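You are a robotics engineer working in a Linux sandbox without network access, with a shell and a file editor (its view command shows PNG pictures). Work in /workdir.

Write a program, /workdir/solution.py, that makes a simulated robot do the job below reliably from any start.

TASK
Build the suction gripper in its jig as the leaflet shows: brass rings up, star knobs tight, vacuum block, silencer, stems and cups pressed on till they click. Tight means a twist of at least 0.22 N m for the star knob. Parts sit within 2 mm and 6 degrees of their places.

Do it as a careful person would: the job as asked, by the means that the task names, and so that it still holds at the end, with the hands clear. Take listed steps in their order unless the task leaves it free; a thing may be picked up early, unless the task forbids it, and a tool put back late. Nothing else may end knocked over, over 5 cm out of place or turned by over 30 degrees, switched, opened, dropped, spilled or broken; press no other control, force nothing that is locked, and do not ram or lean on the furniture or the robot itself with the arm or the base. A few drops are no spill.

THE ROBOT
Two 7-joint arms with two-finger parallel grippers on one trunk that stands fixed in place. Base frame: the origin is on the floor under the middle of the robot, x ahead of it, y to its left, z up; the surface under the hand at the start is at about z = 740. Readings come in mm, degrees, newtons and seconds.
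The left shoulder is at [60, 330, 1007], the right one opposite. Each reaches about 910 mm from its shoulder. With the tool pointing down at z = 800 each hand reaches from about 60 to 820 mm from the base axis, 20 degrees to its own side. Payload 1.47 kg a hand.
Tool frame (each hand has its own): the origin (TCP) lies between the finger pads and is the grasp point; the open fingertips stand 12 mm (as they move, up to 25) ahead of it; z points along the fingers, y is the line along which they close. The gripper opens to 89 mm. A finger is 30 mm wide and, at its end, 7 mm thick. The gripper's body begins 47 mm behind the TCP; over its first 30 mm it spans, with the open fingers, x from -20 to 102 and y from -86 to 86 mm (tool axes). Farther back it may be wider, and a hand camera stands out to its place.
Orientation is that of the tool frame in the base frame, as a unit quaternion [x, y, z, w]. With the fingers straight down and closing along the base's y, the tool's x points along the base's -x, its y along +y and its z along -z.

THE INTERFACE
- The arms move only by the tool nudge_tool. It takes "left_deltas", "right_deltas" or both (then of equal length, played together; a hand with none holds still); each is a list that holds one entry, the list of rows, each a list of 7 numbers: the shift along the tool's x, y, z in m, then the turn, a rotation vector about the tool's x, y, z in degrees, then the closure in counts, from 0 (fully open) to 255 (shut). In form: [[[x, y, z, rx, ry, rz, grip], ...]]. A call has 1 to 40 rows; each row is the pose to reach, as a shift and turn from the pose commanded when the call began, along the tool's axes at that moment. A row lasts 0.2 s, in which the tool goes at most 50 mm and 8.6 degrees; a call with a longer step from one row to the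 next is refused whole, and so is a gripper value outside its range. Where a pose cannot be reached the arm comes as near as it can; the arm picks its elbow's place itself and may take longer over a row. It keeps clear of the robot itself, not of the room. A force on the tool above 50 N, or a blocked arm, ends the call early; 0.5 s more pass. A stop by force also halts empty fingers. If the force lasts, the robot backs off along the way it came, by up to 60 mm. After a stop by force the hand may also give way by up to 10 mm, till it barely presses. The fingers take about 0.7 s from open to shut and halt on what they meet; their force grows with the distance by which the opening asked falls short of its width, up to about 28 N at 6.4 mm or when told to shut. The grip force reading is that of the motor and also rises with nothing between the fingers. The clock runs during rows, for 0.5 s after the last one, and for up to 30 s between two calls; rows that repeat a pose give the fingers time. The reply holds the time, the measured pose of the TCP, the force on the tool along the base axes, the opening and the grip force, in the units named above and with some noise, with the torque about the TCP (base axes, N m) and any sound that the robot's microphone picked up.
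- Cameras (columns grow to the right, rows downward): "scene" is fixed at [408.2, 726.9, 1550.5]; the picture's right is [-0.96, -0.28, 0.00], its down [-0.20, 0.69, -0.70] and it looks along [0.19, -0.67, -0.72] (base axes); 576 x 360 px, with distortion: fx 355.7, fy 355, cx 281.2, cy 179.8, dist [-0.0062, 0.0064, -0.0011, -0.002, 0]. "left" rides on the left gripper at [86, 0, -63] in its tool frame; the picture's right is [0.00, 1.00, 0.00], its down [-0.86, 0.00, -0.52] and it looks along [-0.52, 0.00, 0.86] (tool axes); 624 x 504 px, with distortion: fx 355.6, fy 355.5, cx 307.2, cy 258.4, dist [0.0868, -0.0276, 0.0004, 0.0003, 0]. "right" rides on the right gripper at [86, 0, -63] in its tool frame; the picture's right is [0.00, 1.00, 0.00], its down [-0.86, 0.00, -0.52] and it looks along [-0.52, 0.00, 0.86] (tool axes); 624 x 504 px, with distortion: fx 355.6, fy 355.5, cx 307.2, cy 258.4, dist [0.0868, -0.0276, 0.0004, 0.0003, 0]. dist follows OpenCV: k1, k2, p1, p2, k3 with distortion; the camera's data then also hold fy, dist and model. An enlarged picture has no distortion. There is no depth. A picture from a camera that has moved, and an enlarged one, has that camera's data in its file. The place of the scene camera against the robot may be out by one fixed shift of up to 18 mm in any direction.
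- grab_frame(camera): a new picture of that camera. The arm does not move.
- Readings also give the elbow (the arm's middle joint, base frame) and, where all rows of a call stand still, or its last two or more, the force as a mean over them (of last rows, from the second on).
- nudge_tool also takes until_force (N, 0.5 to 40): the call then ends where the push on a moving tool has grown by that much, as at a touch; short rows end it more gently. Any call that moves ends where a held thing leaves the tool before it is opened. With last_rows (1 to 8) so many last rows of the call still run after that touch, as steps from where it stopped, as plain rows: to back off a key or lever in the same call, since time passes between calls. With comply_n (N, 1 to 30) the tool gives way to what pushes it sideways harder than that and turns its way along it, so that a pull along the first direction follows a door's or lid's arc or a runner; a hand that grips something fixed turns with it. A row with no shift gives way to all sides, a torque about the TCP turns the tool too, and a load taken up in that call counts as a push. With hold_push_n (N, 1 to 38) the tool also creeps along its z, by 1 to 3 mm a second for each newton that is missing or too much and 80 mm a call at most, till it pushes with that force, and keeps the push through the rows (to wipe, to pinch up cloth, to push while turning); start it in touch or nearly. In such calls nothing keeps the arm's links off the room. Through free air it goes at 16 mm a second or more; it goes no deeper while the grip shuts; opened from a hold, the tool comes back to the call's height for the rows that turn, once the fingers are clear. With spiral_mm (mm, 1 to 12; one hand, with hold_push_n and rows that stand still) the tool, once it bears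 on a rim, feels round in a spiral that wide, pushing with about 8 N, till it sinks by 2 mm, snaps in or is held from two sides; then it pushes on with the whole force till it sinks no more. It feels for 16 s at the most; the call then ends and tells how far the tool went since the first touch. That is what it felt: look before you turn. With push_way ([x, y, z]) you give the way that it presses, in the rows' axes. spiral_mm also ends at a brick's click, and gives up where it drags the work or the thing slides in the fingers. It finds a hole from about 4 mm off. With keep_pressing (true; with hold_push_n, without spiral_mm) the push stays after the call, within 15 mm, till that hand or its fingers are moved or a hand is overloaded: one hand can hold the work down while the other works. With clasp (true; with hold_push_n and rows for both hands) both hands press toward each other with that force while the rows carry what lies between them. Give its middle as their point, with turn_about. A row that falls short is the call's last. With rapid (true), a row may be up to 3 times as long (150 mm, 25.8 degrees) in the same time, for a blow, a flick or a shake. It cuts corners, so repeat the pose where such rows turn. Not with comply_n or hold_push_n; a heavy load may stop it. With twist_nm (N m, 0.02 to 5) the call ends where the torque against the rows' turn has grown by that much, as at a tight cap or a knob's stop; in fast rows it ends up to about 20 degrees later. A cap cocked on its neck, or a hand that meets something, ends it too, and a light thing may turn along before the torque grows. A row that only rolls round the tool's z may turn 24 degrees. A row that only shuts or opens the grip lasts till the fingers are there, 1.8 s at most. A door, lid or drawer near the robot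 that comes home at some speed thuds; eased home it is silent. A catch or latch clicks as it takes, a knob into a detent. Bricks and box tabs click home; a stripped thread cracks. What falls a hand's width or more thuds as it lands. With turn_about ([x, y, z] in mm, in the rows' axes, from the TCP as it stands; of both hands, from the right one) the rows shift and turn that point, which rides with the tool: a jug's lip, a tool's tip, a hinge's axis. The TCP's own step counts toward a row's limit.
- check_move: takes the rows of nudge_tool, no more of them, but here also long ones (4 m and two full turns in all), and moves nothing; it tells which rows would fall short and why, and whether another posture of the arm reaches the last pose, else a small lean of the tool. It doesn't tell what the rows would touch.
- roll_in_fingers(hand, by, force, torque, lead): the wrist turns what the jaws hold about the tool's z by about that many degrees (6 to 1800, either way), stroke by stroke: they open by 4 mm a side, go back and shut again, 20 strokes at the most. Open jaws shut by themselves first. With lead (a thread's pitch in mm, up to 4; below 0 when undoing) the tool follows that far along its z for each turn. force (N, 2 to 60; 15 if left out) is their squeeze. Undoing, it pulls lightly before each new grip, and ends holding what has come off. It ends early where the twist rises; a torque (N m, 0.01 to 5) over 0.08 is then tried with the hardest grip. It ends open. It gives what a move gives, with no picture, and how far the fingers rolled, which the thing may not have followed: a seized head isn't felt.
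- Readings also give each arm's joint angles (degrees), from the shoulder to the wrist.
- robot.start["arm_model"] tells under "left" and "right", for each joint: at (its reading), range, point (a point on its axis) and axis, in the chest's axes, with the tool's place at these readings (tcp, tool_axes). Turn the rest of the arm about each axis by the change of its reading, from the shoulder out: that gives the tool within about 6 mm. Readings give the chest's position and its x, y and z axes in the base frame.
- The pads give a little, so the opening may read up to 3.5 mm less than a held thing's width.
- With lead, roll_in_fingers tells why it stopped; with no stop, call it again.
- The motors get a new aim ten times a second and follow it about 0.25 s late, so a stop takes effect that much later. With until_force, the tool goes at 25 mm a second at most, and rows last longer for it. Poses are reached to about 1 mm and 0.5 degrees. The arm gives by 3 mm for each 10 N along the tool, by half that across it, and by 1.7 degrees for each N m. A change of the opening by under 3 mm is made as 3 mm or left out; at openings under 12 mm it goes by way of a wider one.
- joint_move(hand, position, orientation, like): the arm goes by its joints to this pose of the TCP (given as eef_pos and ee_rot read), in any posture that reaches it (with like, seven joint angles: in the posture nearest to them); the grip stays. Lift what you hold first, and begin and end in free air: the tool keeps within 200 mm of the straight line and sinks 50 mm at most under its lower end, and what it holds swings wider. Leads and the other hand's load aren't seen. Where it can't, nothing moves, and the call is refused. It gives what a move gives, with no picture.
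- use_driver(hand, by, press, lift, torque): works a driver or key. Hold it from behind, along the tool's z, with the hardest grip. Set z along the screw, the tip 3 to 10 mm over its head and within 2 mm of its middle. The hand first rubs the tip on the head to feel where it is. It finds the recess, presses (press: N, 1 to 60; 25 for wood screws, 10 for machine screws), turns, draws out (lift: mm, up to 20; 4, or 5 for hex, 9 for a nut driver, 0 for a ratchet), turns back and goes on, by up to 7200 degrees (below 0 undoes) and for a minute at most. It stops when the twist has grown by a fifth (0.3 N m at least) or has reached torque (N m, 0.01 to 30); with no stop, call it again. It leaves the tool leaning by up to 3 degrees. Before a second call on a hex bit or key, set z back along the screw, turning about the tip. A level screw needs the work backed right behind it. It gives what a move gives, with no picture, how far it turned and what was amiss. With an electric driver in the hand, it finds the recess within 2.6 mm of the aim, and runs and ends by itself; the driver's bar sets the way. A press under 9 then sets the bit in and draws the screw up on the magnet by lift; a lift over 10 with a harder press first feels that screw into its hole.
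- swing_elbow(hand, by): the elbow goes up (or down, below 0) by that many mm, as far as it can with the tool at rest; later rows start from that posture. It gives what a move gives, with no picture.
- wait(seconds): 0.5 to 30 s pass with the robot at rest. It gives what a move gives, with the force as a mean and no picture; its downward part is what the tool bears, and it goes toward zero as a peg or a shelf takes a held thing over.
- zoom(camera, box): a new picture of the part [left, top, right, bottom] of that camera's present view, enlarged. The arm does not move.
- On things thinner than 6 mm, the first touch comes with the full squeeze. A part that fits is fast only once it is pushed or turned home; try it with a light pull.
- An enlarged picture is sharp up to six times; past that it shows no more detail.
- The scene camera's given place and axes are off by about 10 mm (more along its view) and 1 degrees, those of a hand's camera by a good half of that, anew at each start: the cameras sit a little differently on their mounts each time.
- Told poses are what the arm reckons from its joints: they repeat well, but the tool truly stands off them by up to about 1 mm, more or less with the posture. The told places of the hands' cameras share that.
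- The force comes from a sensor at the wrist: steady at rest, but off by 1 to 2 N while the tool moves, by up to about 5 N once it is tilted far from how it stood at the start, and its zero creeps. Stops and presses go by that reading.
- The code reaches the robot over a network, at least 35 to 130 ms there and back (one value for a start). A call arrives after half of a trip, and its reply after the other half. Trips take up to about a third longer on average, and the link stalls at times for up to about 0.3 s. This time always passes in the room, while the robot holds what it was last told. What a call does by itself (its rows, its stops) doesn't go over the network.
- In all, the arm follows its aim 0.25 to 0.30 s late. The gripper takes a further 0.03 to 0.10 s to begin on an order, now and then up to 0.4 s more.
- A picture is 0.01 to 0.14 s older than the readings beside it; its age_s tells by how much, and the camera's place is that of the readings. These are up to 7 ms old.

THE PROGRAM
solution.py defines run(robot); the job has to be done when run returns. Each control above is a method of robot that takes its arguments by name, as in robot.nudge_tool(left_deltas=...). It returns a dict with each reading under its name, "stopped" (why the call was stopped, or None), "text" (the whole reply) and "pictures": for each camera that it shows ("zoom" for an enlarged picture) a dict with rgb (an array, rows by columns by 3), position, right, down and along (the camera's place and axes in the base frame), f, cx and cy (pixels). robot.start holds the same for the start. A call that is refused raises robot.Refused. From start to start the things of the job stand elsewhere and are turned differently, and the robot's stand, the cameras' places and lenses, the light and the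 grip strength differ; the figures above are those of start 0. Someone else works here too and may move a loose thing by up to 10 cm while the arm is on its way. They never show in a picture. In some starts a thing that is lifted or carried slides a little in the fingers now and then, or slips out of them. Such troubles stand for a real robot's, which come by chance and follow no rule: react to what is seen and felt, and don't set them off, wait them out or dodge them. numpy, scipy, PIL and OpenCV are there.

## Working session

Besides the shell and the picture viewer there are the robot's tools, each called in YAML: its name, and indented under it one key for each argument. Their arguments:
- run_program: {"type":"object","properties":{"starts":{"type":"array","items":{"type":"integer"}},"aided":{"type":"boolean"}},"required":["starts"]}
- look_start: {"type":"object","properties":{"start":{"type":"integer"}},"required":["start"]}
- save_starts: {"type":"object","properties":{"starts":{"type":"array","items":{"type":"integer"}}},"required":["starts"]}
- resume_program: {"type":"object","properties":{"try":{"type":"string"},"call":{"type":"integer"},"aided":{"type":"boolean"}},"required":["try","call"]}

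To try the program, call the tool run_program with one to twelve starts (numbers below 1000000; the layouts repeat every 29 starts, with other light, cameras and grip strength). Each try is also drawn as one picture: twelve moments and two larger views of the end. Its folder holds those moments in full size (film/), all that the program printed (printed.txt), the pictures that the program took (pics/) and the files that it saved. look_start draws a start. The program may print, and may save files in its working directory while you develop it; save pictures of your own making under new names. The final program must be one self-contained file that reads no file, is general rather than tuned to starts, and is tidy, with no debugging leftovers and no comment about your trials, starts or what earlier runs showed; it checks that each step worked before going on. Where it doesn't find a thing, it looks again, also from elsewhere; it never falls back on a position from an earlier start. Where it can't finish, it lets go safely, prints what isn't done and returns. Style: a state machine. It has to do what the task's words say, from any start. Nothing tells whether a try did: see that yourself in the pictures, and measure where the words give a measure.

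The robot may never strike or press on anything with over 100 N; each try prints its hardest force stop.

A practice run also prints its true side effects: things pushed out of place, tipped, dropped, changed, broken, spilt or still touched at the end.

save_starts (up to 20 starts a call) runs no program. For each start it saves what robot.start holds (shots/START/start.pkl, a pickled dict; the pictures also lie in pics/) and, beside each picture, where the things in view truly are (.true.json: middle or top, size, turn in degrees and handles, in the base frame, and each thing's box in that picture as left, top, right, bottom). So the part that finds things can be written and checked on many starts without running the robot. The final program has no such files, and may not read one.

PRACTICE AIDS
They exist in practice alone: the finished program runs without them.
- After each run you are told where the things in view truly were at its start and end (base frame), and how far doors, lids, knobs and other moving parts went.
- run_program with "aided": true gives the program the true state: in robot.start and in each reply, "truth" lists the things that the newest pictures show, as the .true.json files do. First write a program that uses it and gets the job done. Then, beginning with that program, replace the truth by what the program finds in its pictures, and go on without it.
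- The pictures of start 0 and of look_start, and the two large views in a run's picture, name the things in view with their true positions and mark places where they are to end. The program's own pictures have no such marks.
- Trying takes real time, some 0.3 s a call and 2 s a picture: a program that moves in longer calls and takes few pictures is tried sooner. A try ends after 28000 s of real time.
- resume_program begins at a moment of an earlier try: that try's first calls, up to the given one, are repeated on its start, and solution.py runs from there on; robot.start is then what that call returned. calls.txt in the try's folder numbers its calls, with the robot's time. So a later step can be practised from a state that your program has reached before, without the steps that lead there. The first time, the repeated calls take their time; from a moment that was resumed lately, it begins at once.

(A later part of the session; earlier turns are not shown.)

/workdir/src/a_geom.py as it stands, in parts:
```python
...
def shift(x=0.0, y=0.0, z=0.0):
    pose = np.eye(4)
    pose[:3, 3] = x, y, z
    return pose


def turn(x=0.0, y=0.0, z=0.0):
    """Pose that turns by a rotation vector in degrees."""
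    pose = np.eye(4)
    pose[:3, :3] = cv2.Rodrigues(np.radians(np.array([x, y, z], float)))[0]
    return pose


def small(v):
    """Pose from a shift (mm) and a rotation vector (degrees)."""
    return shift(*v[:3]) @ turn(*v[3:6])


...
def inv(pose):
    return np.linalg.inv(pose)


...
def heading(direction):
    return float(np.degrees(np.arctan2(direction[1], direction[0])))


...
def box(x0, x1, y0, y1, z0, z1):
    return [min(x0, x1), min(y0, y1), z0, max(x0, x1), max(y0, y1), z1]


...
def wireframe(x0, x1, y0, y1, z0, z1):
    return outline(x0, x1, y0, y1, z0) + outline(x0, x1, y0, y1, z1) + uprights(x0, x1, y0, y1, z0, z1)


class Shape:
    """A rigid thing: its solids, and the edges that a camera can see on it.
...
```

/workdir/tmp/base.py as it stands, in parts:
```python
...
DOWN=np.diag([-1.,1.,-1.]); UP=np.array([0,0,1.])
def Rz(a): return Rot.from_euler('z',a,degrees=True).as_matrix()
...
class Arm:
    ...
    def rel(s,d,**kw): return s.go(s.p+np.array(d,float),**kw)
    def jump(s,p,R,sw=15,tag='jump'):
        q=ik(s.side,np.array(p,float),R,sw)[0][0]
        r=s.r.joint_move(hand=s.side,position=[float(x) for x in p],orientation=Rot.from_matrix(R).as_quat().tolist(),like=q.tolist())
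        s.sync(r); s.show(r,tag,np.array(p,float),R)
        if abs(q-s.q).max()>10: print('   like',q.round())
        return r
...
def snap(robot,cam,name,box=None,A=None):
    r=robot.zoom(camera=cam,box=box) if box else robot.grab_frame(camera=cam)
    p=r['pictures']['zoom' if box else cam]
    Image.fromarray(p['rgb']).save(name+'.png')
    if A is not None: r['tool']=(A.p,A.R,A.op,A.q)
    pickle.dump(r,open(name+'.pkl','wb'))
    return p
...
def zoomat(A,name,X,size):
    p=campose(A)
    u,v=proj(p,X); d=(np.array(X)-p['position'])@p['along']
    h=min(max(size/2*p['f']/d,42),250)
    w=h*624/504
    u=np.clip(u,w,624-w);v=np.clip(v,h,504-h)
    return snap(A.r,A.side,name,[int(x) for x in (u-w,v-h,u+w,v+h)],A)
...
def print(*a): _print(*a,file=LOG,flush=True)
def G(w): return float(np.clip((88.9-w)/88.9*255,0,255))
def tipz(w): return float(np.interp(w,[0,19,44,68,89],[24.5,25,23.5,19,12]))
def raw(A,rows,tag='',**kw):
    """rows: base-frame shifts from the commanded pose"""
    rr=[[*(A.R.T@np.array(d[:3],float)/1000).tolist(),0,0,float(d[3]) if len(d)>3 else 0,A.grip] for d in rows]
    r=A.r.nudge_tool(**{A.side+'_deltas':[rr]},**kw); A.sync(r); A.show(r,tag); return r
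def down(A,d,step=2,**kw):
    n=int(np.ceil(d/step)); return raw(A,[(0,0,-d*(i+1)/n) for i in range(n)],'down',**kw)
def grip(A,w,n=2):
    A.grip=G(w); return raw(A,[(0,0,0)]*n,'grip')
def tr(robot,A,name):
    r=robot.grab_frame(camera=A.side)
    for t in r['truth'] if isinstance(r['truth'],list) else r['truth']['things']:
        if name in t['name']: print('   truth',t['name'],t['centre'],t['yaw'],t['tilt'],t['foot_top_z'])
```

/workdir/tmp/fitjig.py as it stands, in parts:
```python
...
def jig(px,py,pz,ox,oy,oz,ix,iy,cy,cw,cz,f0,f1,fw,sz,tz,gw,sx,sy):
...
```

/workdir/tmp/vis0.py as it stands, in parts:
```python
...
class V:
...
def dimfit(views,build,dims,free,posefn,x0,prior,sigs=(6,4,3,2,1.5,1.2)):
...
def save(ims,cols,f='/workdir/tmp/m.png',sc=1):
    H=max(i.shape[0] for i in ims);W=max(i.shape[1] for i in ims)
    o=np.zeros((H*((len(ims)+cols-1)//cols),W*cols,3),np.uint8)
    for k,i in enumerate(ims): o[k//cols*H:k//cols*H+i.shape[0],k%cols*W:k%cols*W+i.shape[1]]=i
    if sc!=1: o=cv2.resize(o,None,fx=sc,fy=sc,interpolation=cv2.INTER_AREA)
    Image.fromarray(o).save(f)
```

resume_program:
  try: "008_start1"
  call: 71
  aided: true

```text
start 1: the program ran to its end; ended at 382 s after 66 calls; force stops 0; side effects: none; picture: runs/009_start1/film.png
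truly, at the start (base frame, mm): main beam middle [360.0, 133.0, 769.0], turned -140.0 degrees; cross arm middle [453.0, 296.0, 746.0], turned -94.0 degrees; cross arm middle [578.0, 354.0, 746.0], turned 8.0 degrees; cup stem middle [579.0, -356.0, 749.0], turned -91.0 degrees; suction cup middle [551.0, 118.0, 751.0], turned 114.0 degrees; cup stem middle [278.0, 2.0, 749.0], turned -171.0 degrees; suction cup middle [600.0, -113.0, 751.0], turned 63.0 degrees; star knob middle [537.0, 489.0, 751.0], turned 61.0 degrees; cup stem middle [660.0, -146.0, 749.0], turned -177.0 degrees; suction cup middle [421.0, -183.0, 751.0], turned 35.0 degrees; cup stem middle [437.0, -277.0, 749.0], turned 173.0 degrees; suction cup middle [285.0, -223.0, 751.0], turned 90.0 degrees; star knob middle [315.0, 274.0, 751.0], turned 104.0 degrees; vacuum block middle [360.0, -155.0, 752.0], turned -85.0 degrees; silencer middle [584.0, -12.0, 748.0], turned -139.0 degrees; gripper leaflet middle [748.0, 146.0, 873.0], turned -92.0 degrees
truly, at the end (base frame, mm): main beam middle [470.0, 50.0, 783.0], turned -90.0 degrees; cross arm middle [470.0, 135.0, 796.0], turned -90.0 degrees; cross arm middle [470.0, -35.0, 796.0], turned 90.0 degrees; cup stem middle [579.0, -356.0, 749.0], turned -91.0 degrees; suction cup middle [551.0, 118.0, 751.0], turned 114.0 degrees; cup stem middle [278.0, 2.0, 749.0], turned -171.0 degrees; suction cup middle [600.0, -113.0, 751.0], turned 63.0 degrees; star knob middle [537.0, 489.0, 751.0], turned 61.0 degrees; cup stem middle [660.0, -146.0, 749.0], turned -177.0 degrees; suction cup middle [421.0, -183.0, 751.0], turned 35.0 degrees; cup stem middle [437.0, -277.0, 749.0], turned 173.0 degrees; suction cup middle [285.0, -223.0, 751.0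], turned 90.0 degrees; star knob middle [470.0, 135.0, 813.0], turned 170.0 degrees; vacuum block middle [360.0, -155.0, 752.0], turned -85.0 degrees; silencer middle [584.0, -12.0, 748.0], turned -139.0 degrees; worn cups bin middle [790.0, -400.0, 802.0], turned -90.0 degrees
```

```bash
cat > /workdir/tmp/lg <<'EOF'
#!/bin/bash
cd /workdir/runs; cd ${1:-$(ls | tail -1)}; pwd; sed -e 's/ J \[.*sw [-0-9]*//' -e 's/ err \[[^]]*\] \[[^]]*\]//' -e 's/; the commanded pose now lies on the row.s line, as far along as the tool got//' -e 's/the force on the tool changed by as much as was asked/FORCE/' log.txt | cut -c1-400
EOF
chmod +x /workdir/tmp/lg; /workdir/tmp/lg | grep -v jump
```

```text
/workdir/runs/009_start1
264.1 l roll [468.2 136.4 836.1]  F [0.3 0.3 0.2] T [-0.04  0.05  0.01] op 56.2 0.1 fingers rolled: 15.0 strokes: 2 stopped: the twist at the wrist rose to the torque asked for
   truth star knob [537.0, 489.0, 751.0] 61.0 0 [740.0, 762.0]
   truth star knob [470.0, 135.0, 813.0] 170.0 0 [802.0, 824.0]
265.7 l  [468.3 136.5 936.2] F [ 0.1  0.3 -0.3] T [-0.03  0.01  0.  ] op 56.2 0.1
269.0 l  [549.5 236.  900. ] F [ 0.1  0.2 -0.5] T [-0.02  0.02  0.  ] op 44.6 0.0
281.7 l  [550.8 235.7 766.8] F [ 0.1  0.1 -0.1] T [-0.01  0.01  0.01] op 44.6 0.0
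283.4 l grip [550.7 235.8 766.9]  F [ 0.3 -0.1 -0.1] T [-0.03  0.    0.02] op 24.8 28.0
285.4 l  [549.6 236.3 880.4] F [-0.2  0.1 -1.4] T [-0.01 -0.01  0.  ] op 24.8 27.9
287.9 l  [469.4 -35.3 879.7] F [-0.3 -0.2 -1.1] T [ 0.04 -0.04  0.  ] op 24.8 27.8
289.2 l  [469.2 -34.4 845.1] F [-0.1  0.2 -1.5] T [-0.02 -0.01  0.01] op 24.8 27.8
293.6 l down [470.5 -35.1 816.7]  F [-0.3  0.2  1. ] T [ 0.06 -0.01  0.  ] op 24.8 27.9 stopped in row 19 (left hand): FORCE
294.9 l grip [470.1 -34.3 817. ]  F [-0.1 -0.1  0. ] T [ 0.02 -0.01  0.01] op 40.3 0.0
296.4 l  [469.2 -34.5 916.9] F [-0.1  0.  -0.3] T [ 0.01 -0.02  0.  ] op 40.3 0.1
   truth cross arm [470.0, 135.0, 796.0] -90.0 0 [790.0, 802.0]
   truth cross arm [470.0, -35.0, 796.0] 90.0 0 [790.0, 802.0]
```

```bash
cd /workdir; cat > tmp/fitparts.py <<'EOF'
from vis0 import *
from fitjig import jig
import fitjig
JD=dict(px=61,py=129,pz=10,ox=27,oy=34,oz=26,ix=20,iy=25.3,cy=85,cw=10,cz=30,f0=37,f1=47,fw=18.8,sz=50,tz=56,gw=13.4,sx=50,sy=121)
D='runs/009_start1/'
views=[V(D+f'jigR{n}.pkl') for n in (20,110,200,290)]
def jig2(**k):
    s=jig(**k); s.boxes=np.vstack([s.boxes,[box(-12.5,12.5,-115,115,30,50),box(-18,18,-24,24,14,30),box(-85,85,72.5,97.5,50,62),box(-85,85,-72.5,-97.5,50,62)]]); return s
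def pf(x): return [inv(v.T@small(x[:6]))@shift(*x[6:9])@turn(z=x[9]) for v in views]
best=None
x0=np.array([0,0,0,0,0,0,470,49.6,740,0.])
x,ims=dimfit(views,jig2,JD,[],pf,x0,[5,5,5,1,1,1,9,9,.01,2],sigs=(16,12,9,6,5,4,3,3,2,2,1.5,1.2))
CR=small(x[:6]); CL=small([-7.9,.6,2.6,.08,.15,-.04])
pickle.dump((CL,CR),open('tmp/cal1.pkl','wb'))
out=ims[:1]
def lathe(prof,step=1.):
    cones=[(0,0,z0,r0,z1,r1) for (z0,r0),(z1,r1) in zip(prof,prof[1:]) if z1>z0+1e-6]
    return dict(cones=cones,rings=[(0,0,z,r) for z,r in prof],step=step)
def stem(c,r0,z1,r1,z2,r2,z3,r3,z4,r4,c2,L):
    d=lathe([(0,r0-c),(c,r0),(z1,r0),(z1,r1),(z2,r1),(z2,r2),(z3,r2),(z3,r3),(z4,r3),(z4,r4),(L-c2,r4),(L,r4-c2)],.83); return Shape(**d)
def sil(c,r0,z1,r1,c2,L): return Shape(**lathe([(0,r0-c),(c,r0),(z1,r0),(z1,r1),(L-c2,r1),(L,r1-c2)],.83))
def cup(r0,z1,r1,z2,r2,z3,r3,H,ri):
    d=lathe([(0,r0),(z1,r0),(z2,r1),(z3,r2),(H,r3)],.83); d['rings'].append((0,0,H,ri)); return Shape(**d)
def block(a,b,H,r): return Shape([box(-a,a,-b,b,0,H)],lines=wireframe(-a,a,-b,b,0,H),rings=[(0,0,H,r)],step=1.1)
def arm(a,b,H,d,ro,ri,rc): return Shape([box(-a,a,-b,b,0,H)],lines=wireframe(-a,a,-b,b,0,H),rings=[(s*d,0,H,r) for s in (-1,1) for r in (ro,ri)]+[(0,0,H,rc)],step=1.5)
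def knob(R,A,z0,H,r):
    t=np.linspace(0,2*np.pi,73); q=R+A*np.cos(6*t)
    L=[((q[i]*np.cos(t[i]),q[i]*np.sin(t[i]),z),(q[i+1]*np.cos(t[i+1]),q[i+1]*np.sin(t[i+1]),z)) for i in range(72) for z in (z0,H-.5)]
    return Shape(cores=[(0,0,z0,R-A,H-1,R-A)],lines=L,rings=[(0,0,H,r)],step=2)
def beam(a,b,H,fx,fy,fz,sx,sr,sz,px,pr,pz):
    return Shape([box(-a,a,-b,b,fz,H),box(-fx,fx,-fy,fy,0,fz)],cones=[(s*sx,0,H,sr,sz-1,sr) for s in (-1,1)]+[(s*px,0,H,pr,pz-1,pr) for s in (-1,1)],rings=[(s*sx,0,sz-1,sr) for s in (-1,1)]+[(s*px,0,pz-1,pr) for s in (-1,1)],lines=wireframe(-a,a,-b,b,fz,H)+wireframe(-fx,fx,-fy,fy,0,fz),step=1.9)
def go(names,C,build,dims,fixed,T0,sigs=(12,9,6,5,4,3,2,2,1.5,1.5),prior=[3,3,3,3,3,5],D=D):
    views=[V(D+n+'.pkl') for n in names]
    def pf(x): return [inv(v.T@C)@T0@small(x) for v in views]
    x,_=dimfit(views,build,dims,[],pf,np.zeros(6),prior,sigs[:6])
    x,ims=dimfit(views,build,dims,[k for k in dims if k not in fixed],pf,x,prior,sigs[3:])
    T=T0@small(x[:6]); print(names[0],'origin',T[:3,3],'x',T[:3,0],'z',T[:3,2],'hx',heading(T[:3,0]),'hz',heading(T[:3,2])); out.extend(ims[:: 2 if len(ims)>2 else 5][:2]); return T
SD=dict(c=1.5,r0=6,z1=11,r1=9,z2=17,r2=7,z3=37,r3=8,z4=41,r4=3.5,c2=1.2,L=49)
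P={}
P['stem']=go(['stem_0','stem_1','stem_2'],CR,stem,SD,['L'],shift(437,-277,748.6)@turn(z=95.5)@turn(y=92)@shift(z=-24.5),prior=[3,3,3,5,5,.01])
P['stemb']=go(['stemb_0','stemb_1'],CR,stem,SD,['L'],shift(579,-356,748.6)@turn(z=182)@turn(y=92)@shift(z=-24.5),prior=[3,3,3,5,5,.01])
P['sil']=go(['sil_0','sil_1','sil_2'],CR,sil,dict(c=1.2,r0=4,z1=10,r1=8,c2=2,L=38),['L'],shift(584,-12,748)@turn(z=41)@turn(y=90)@shift(z=-19),prior=[3,3,3,5,5,.01])
P['cup']=go(['cup_0','cup_1','cup_2'],CR,cup,dict(r0=9,z1=9,r1=12.5,z2=13,r2=10,z3=15,r3=15,H=22,ri=14),['H'],shift(421,-183,740),prior=[3,3,3,.01,.01,.01])
P['block']=go(['block_0','block_1','block_2'],CR,block,dict(a=24,b=13,H=24,r=5.2),[],shift(360,-155,740)@turn(z=-85),prior=[3,3,3,.01,.01,3])
P['knob']=go(['knob_0','knob_1','knob_2'],CL,knob,dict(R=17.5,A=1.5,z0=7,H=22,r=5),['H'],shift(537,489,740)@turn(z=61),prior=[3,3,3,.01,.01,3])
P['arm']=go(['arm_a','arm_b','arm_c'],CL,arm,dict(a=85,b=12.5,H=12,d=72,ro=10.5,ri=7,rc=5),['H'],shift(550,236,740)@turn(z=127),prior=[3,3,3,.01,.01,3])
P['beam']=go(['beam310_-10','beam220_-10','beam220_45','beam130_-10'],CL,beam,dict(a=115,b=12.5,H=36,fx=24,fy=18,fz=16,sx=85,sr=4,sz=58,px=15,pr=3,pz=44),['H'],shift(360,133,740)@turn(z=-140),prior=[3,3,3,.01,.01,3],D='runs/007_start1/')
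pickle.dump(P,open('tmp/poses1.pkl','wb'))
save(out,4,sc=.75)
EOF
python3 tmp/fitparts.py | grep -v '{}'
```

```text
med 0.4 in 0.92 | med 0.44 in 0.91 | med 0.35 in 0.89 | med 0.44 in 0.84 | 
med 0.92 in 0.21 | med 0.97 in 0.31 | med 0.92 in 0.36 | 
med 0.92 in 0.31 | med 0.47 in 0.61 | med 0.33 in 0.69 | 
 [-0.94  1.06 -0.78  1.27  0.34 -0.  ] {'c': 1.23, 'r0': 6.01, 'z1': 11.44, 'r1': 8.98, 'z2': 17.57, 'r2': 6.51, 'z3': 36.54, 'r3': 7.97, 'z4': 40.56, 'r4': 3.45, 'c2': 1.07}
stem_0 origin [ 438.36 -302.21  750.42] x [ 0.   -0.04 -1.  ] z [-0.07  1.   -0.04] hx -84.5927877084597 hz 94.22404661233145
med 1.3 in 0.17 | med 1.08 in 0.25 | 
med 0.51 in 0.46 | med 0.23 in 0.64 | 
 [-2.42 -4.23  0.62 -9.14  0.32  0.  ] {'c': 1.24, 'r0': 5.96, 'z1': 11.41, 'r1': 8.91, 'z2': 17.51, 'r2': 6.44, 'z3': 36.27, 'r3': 7.82, 'z4': 40.34, 'r4': 2.53, 'c2': 0.76}
stemb_0 origin [ 602.62 -350.94  751.85] x [ 0.04  0.   -1.  ] z [-0.98 -0.19 -0.04] hx 2.6234848090670724 hz -168.84917734143275
med 1.88 in 0.17 | med 1.1 in 0.37 | med 0.43 in 0.51 | 
med 1.97 in 0.15 | med 0.17 in 0.74 | med 0.28 in 0.54 | 
 [-0.7   0.38 -0.58  0.32 -0.15  0.  ] {'c': 1.54, 'r0': 4.04, 'z1': 9.96, 'r1': 8.03, 'c2': 1.63}
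sil_0 origin [568.97 -24.56 748.7 ] x [ 0.  0. -1.] z [0.76 0.65 0.  ] hx 40.83861795944393 hz 40.677224389023785
med 0.74 in 0.66 | med 0.69 in 0.63 | med 0.61 in 0.55 | 
med 0.35 in 0.97 | med 0.67 in 0.71 | med 0.42 in 0.81 | 
 [-0.78 -0.36  0.81  0.01  0.01  0.  ] {'r0': 8.96, 'z1': 8.81, 'r1': 12.49, 'z2': 11.93, 'r2': 9.67, 'z3': 14.99, 'r3': 15.05, 'ri': 13.93}
cup_0 origin [ 420.22 -183.36  740.81] x [ 1.  0. -0.] z [ 0. -0.  1.] hx 9.158533697422815e-07 hz -64.18701066380545
med 1.01 in 0.48 | med 0.57 in 0.81 | med 0.91 in 0.58 | 
med 0.43 in 0.82 | med 0.39 in 0.9 | med 0.61 in 0.65 | 
 [ 0.05 -0.91  0.27 -0.    0.01  0.25] {'a': 23.93, 'b': 12.89, 'H': 23.85, 'r': 5.22}
block_0 origin [ 359.09 -155.13  740.27] x [ 0.09 -1.   -0.  ] z [ 0. -0.  1.] hx -84.7481854923655 hz -43.12636288033561
med 1.39 in 0.09 | med 1.99 in 0.06 | med 1.36 in 0.12 | 
med 1.3 in 0.38 | med 1.04 in 0.42 | med 1.35 in 0.32 | 
 [-0.8  -1.09  1.62 -0.   -0.    0.6 ] {'R': 17.58, 'A': -0.9, 'z0': 6.5, 'r': 4.73}
knob_0 origin [537.56 487.77 741.62] x [0.48 0.88 0.  ] z [-0.  0.  1.] hx 61.598900178748345 hz 155.83345196491754
med 0.58 in 0.71 | med 0.41 in 0.77 | med 0.43 in 0.72 | 
med 0.46 in 0.95 | med 0.21 in 0.99 | med 0.22 in 0.99 | 
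 [-0.99  0.44  1.12 -0.   -0.01  0.31] {'a': 85.0, 'b': 12.47, 'd': 70.24, 'ro': 11.09, 'ri': 7.3, 'rc': 5.27}
arm_a origin [550.25 234.94 741.12] x [-0.61  0.8   0.  ] z [ 0. -0.  1.] hx 127.3114239718895 hz -55.6335168581454
med 0.79 in 0.6 | med 0.51 in 0.86 | med 0.42 in 0.85 | med 1.06 in 0.48 | 
med 0.46 in 0.89 | med 0.25 in 0.94 | med 0.48 in 0.84 | med 0.36 in 0.92 | 
 [ 0.49  0.77 -4.11  0.01  0.   -0.05] {'a': 116.99, 'b': 12.96, 'fx': 24.08, 'fy': 17.69, 'fz': 20.03, 'sx': 85.27, 'sr': 3.89, 'sz': 62.64, 'px': 15.44, 'pr': 2.93, 'pz': 46.78}
beam310_-10 origin [360.12 132.1  735.89] x [-0.77 -0.64 -0.  ] z [-0.  0.  1.] hx -140.04982013972946 hz 140.21961487764725
```

View /workdir/tmp/m.png

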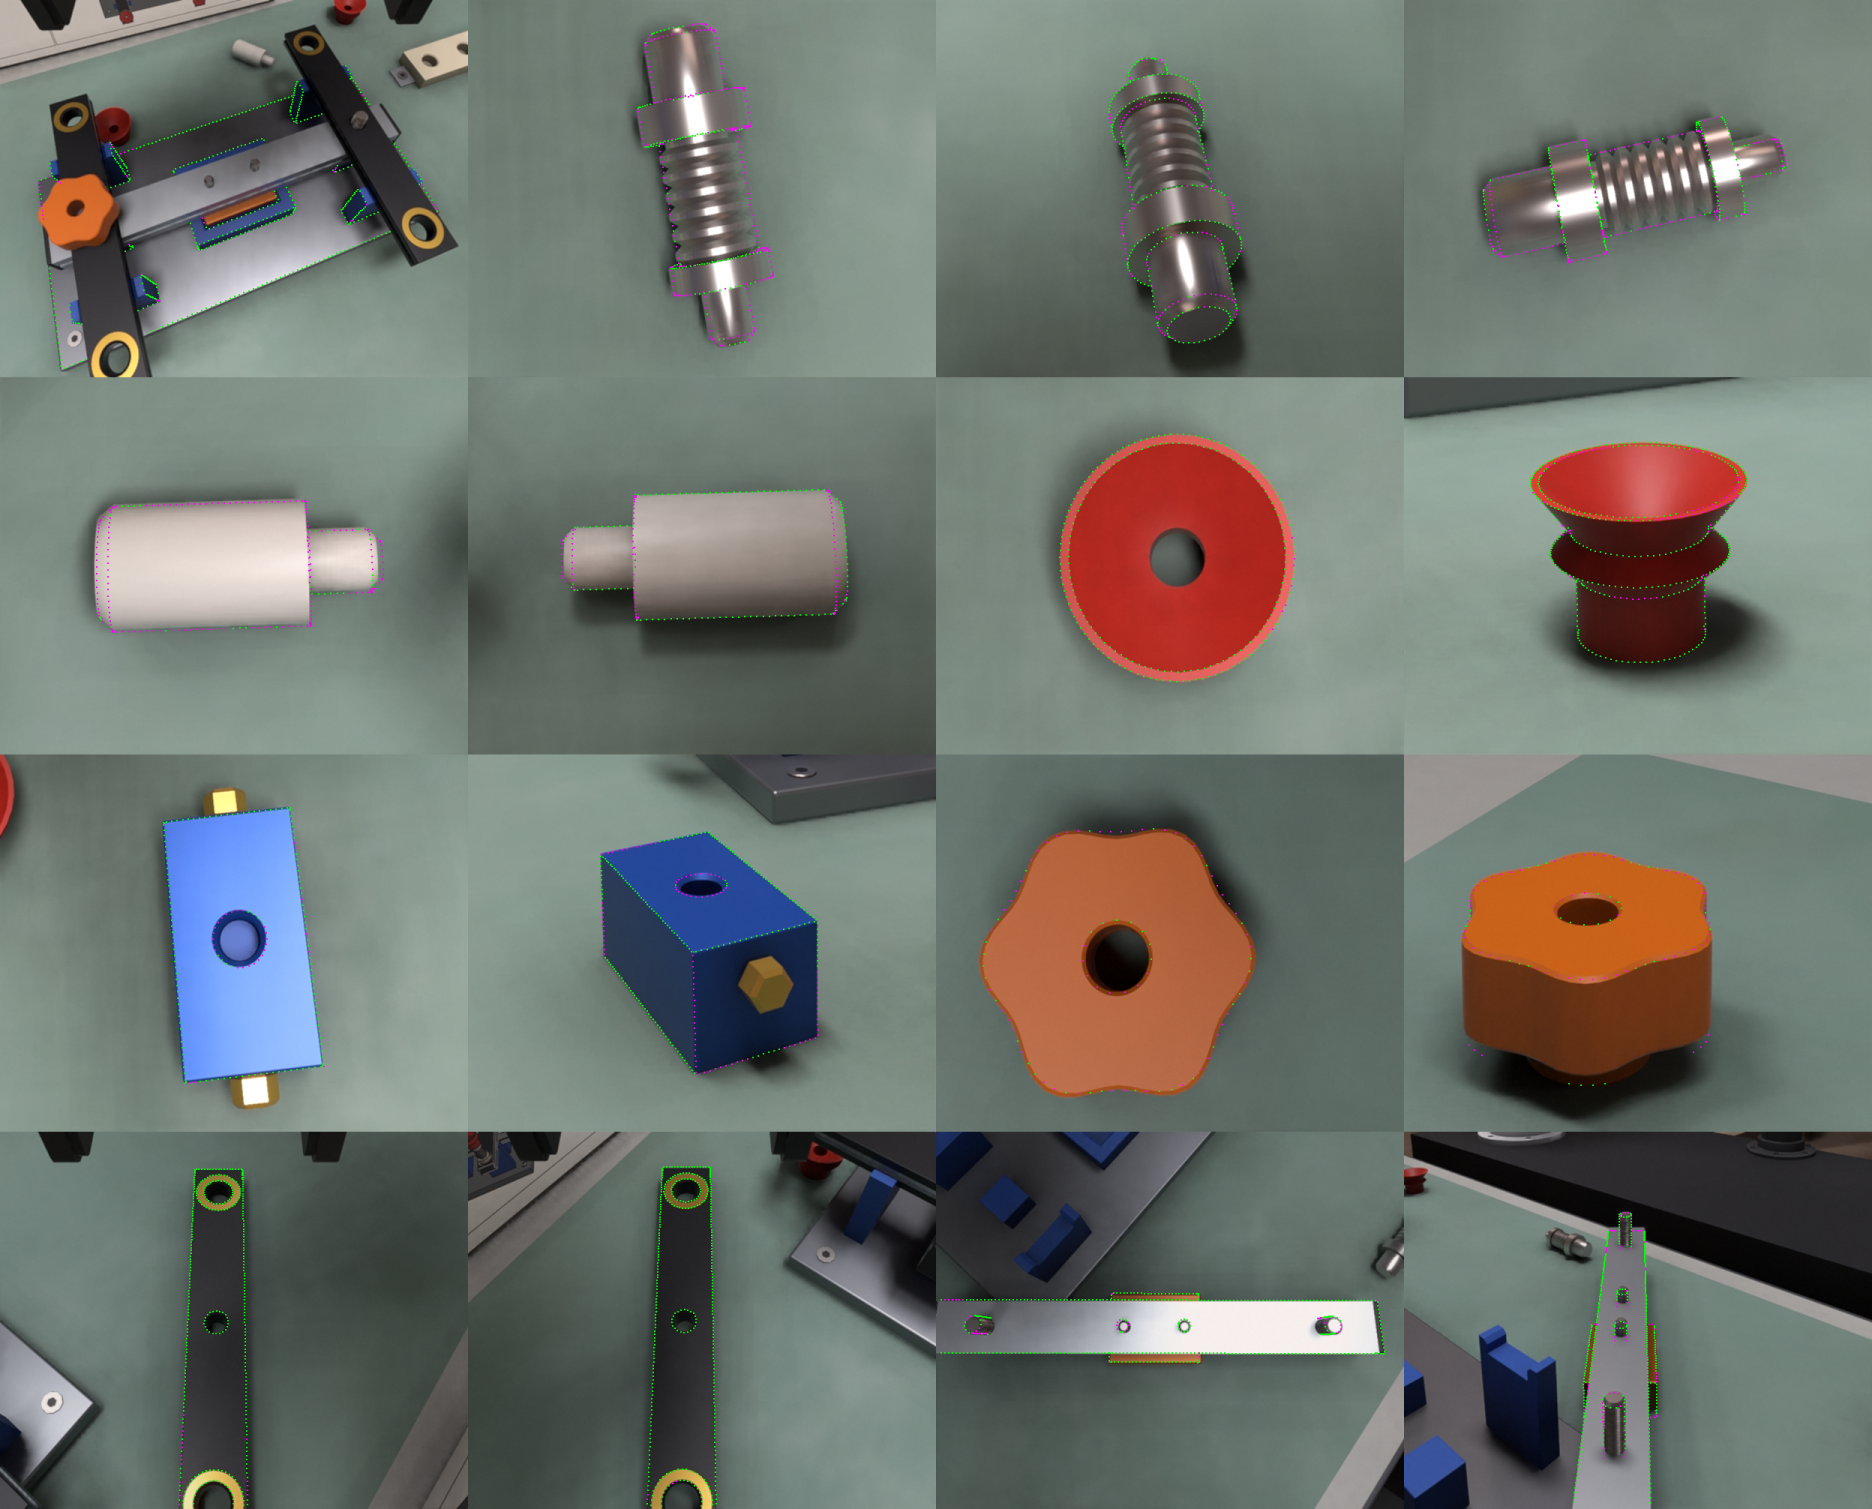

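```bash
cd /workdir; python3 - <<'EOF'
import re
s=open('tmp/fitparts.py').read()
s=s[:s.index("P['stem']=")]+"""
for H in (36,40):
  go(['beam310_-10','beam220_-10','beam220_45','beam130_-10'],CL,beam,dict(a=115,b=12.5,H=H,fx=24,fy=18,fz=16,sx=85,sr=4,sz=58,px=15,pr=3,pz=43),['b'],shift(360.1,132.1,741)@turn(z=-140),prior=[1,1,.01,.01,.01,3],sigs=(3,3,3,2,2,2,2,2,1.5,1.5),D='runs/007_start1/')
"""
open('tmp/fp2.py','w').write(s)
EOF
python3 tmp/fp2.py | grep -v ^med; tail -2 runs/009_start1/calls.txt
cat > tmp/e1.py <<'EOF'
def lying_grasp(O,hd,alpha,uA,w):
    u=np.array([np.cos(np.radians(hd)),np.sin(np.radians(hd)),0]); a=np.radians(alpha)
    z=-UP*np.cos(a)-u*np.sin(a); x=u*np.cos(a)-UP*np.sin(a)
    Rt=np.array([x,np.cross(z,x),z]).T
    A=np.array([O[0],O[1],740.6])+u*uA
    p=A-15*x-tipz(w)*z
    Rs=np.array([UP*-1,np.cross(u,-UP),u]).T
    return p,Rt,Rs.T@(p-O),Rs.T@Rt
def run(robot):
    L=Arm(robot,'left'); R=Arm(robot,'right')
    J=np.array([469.5,50,0.])
    X=[359.1,-155.1]
    R.jump([*X,860],Rz(-84.7)@DOWN); R.go([*X,860],g=G(42))
    R.go([*X,740+4+25],step=20); grip(R,0,4)
    R.go([*X,880],step=20)
    R.go(J+[0,0,880],Rz(-90)@DOWN)
    R.go(J+[0,0,790+29+14],step=20)
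    snap(robot,'right','block_over',A=R)
    down(R,20,until_force=8); tr(robot,R,'block')
    for f in (10,20,30,38):
        raw(R,[(0,0,0)]*5,f'push{f}',hold_push_n=f); tr(robot,R,'block')
    grip(R,40); R.rel([0,0,100]); tr(robot,R,'block')
    O=np.array([438.36,-302.21,749.5])
    p,Rt,gp,gR=lying_grasp(O,94.2,45,38.5,16)
    R.jump(p+[0,0,100],Rt); R.go(p+[0,0,60],Rt,g=G(32))
    snap(robot,'right','stem_pre',A=R)
    R.go(p,Rt,step=10); grip(R,0,4); tr(robot,R,'stem')
    R.rel([0,0,100],step=20); tr(robot,R,'stem')
    snap(robot,'right','stem_held',A=R)
    H=J+[-70,-85,802.]
    Rs=Rz(90)
    if ((Rs@gR)[1,2]<0): Rs=Rz(-90)
    R.jump(H+Rs@gp+[0,0,60],Rs@gR)
    R.go(H+Rs@gp+[0,0,6],Rs@gR,step=15); tr(robot,R,'stem')
    snap(robot,'right','stem_over',A=R); zoomat(R,'stem_overz',H+[0,0,20],50)
    down(R,20,step=1.5,until_force=6); tr(robot,R,'stem')
    for i in range(8):
        r=raw(R,[(0,0,-1.5)]*2,'step'); 
        if R.F[2]>40: break
    tr(robot,R,'stem'); zoomat(R,'stem_inz',H+[0,0,20],50)
    grip(R,32); R.rel([0,-30,60]); tr(robot,R,'stem')
    robot.wait(seconds=.5)
EOF
cat tmp/base.py tmp/e1.py > solution.py
```

```text
 [ -1.58   1.78  -7.59   0.06   0.28   1.27 469.55  50.02 740.    -0.28] {}
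 [-0.17 -0.08 -0.    0.   -0.   -0.08] {}
 [-0.03 -0.07 -0.    0.   -0.   -0.08] {'a': 115.1, 'H': 36.01, 'fx': 23.91, 'fy': 17.64, 'fz': 15.98, 'sx': 85.18, 'sr': 3.88, 'sz': 57.58, 'px': 15.41, 'pr': 2.91, 'pz': 41.88}
beam310_-10 origin [360.08 132.18 741.  ] x [-0.77 -0.64  0.  ] z [-0.  0.  1.] hx -140.07799346705644 hz 119.94002144152529
 [-0.28 -0.27 -0.    0.   -0.   -0.05] {}
 [-0.03 -0.09 -0.    0.   -0.   -0.07] {'a': 115.0, 'H': 36.3, 'fx': 23.92, 'fy': 17.66, 'fz': 15.9, 'sx': 85.13, 'sr': 3.86, 'sz': 57.55, 'px': 15.4, 'pr': 2.91, 'pz': 41.9}
beam310_-10 origin [360.06 132.19 741.  ] x [-0.77 -0.64  0.  ] z [-0.  0.  1.] hx -140.074237429326 hz 95.47081002280555
136 380.4 s joint_move
137 381.6 s wait
```

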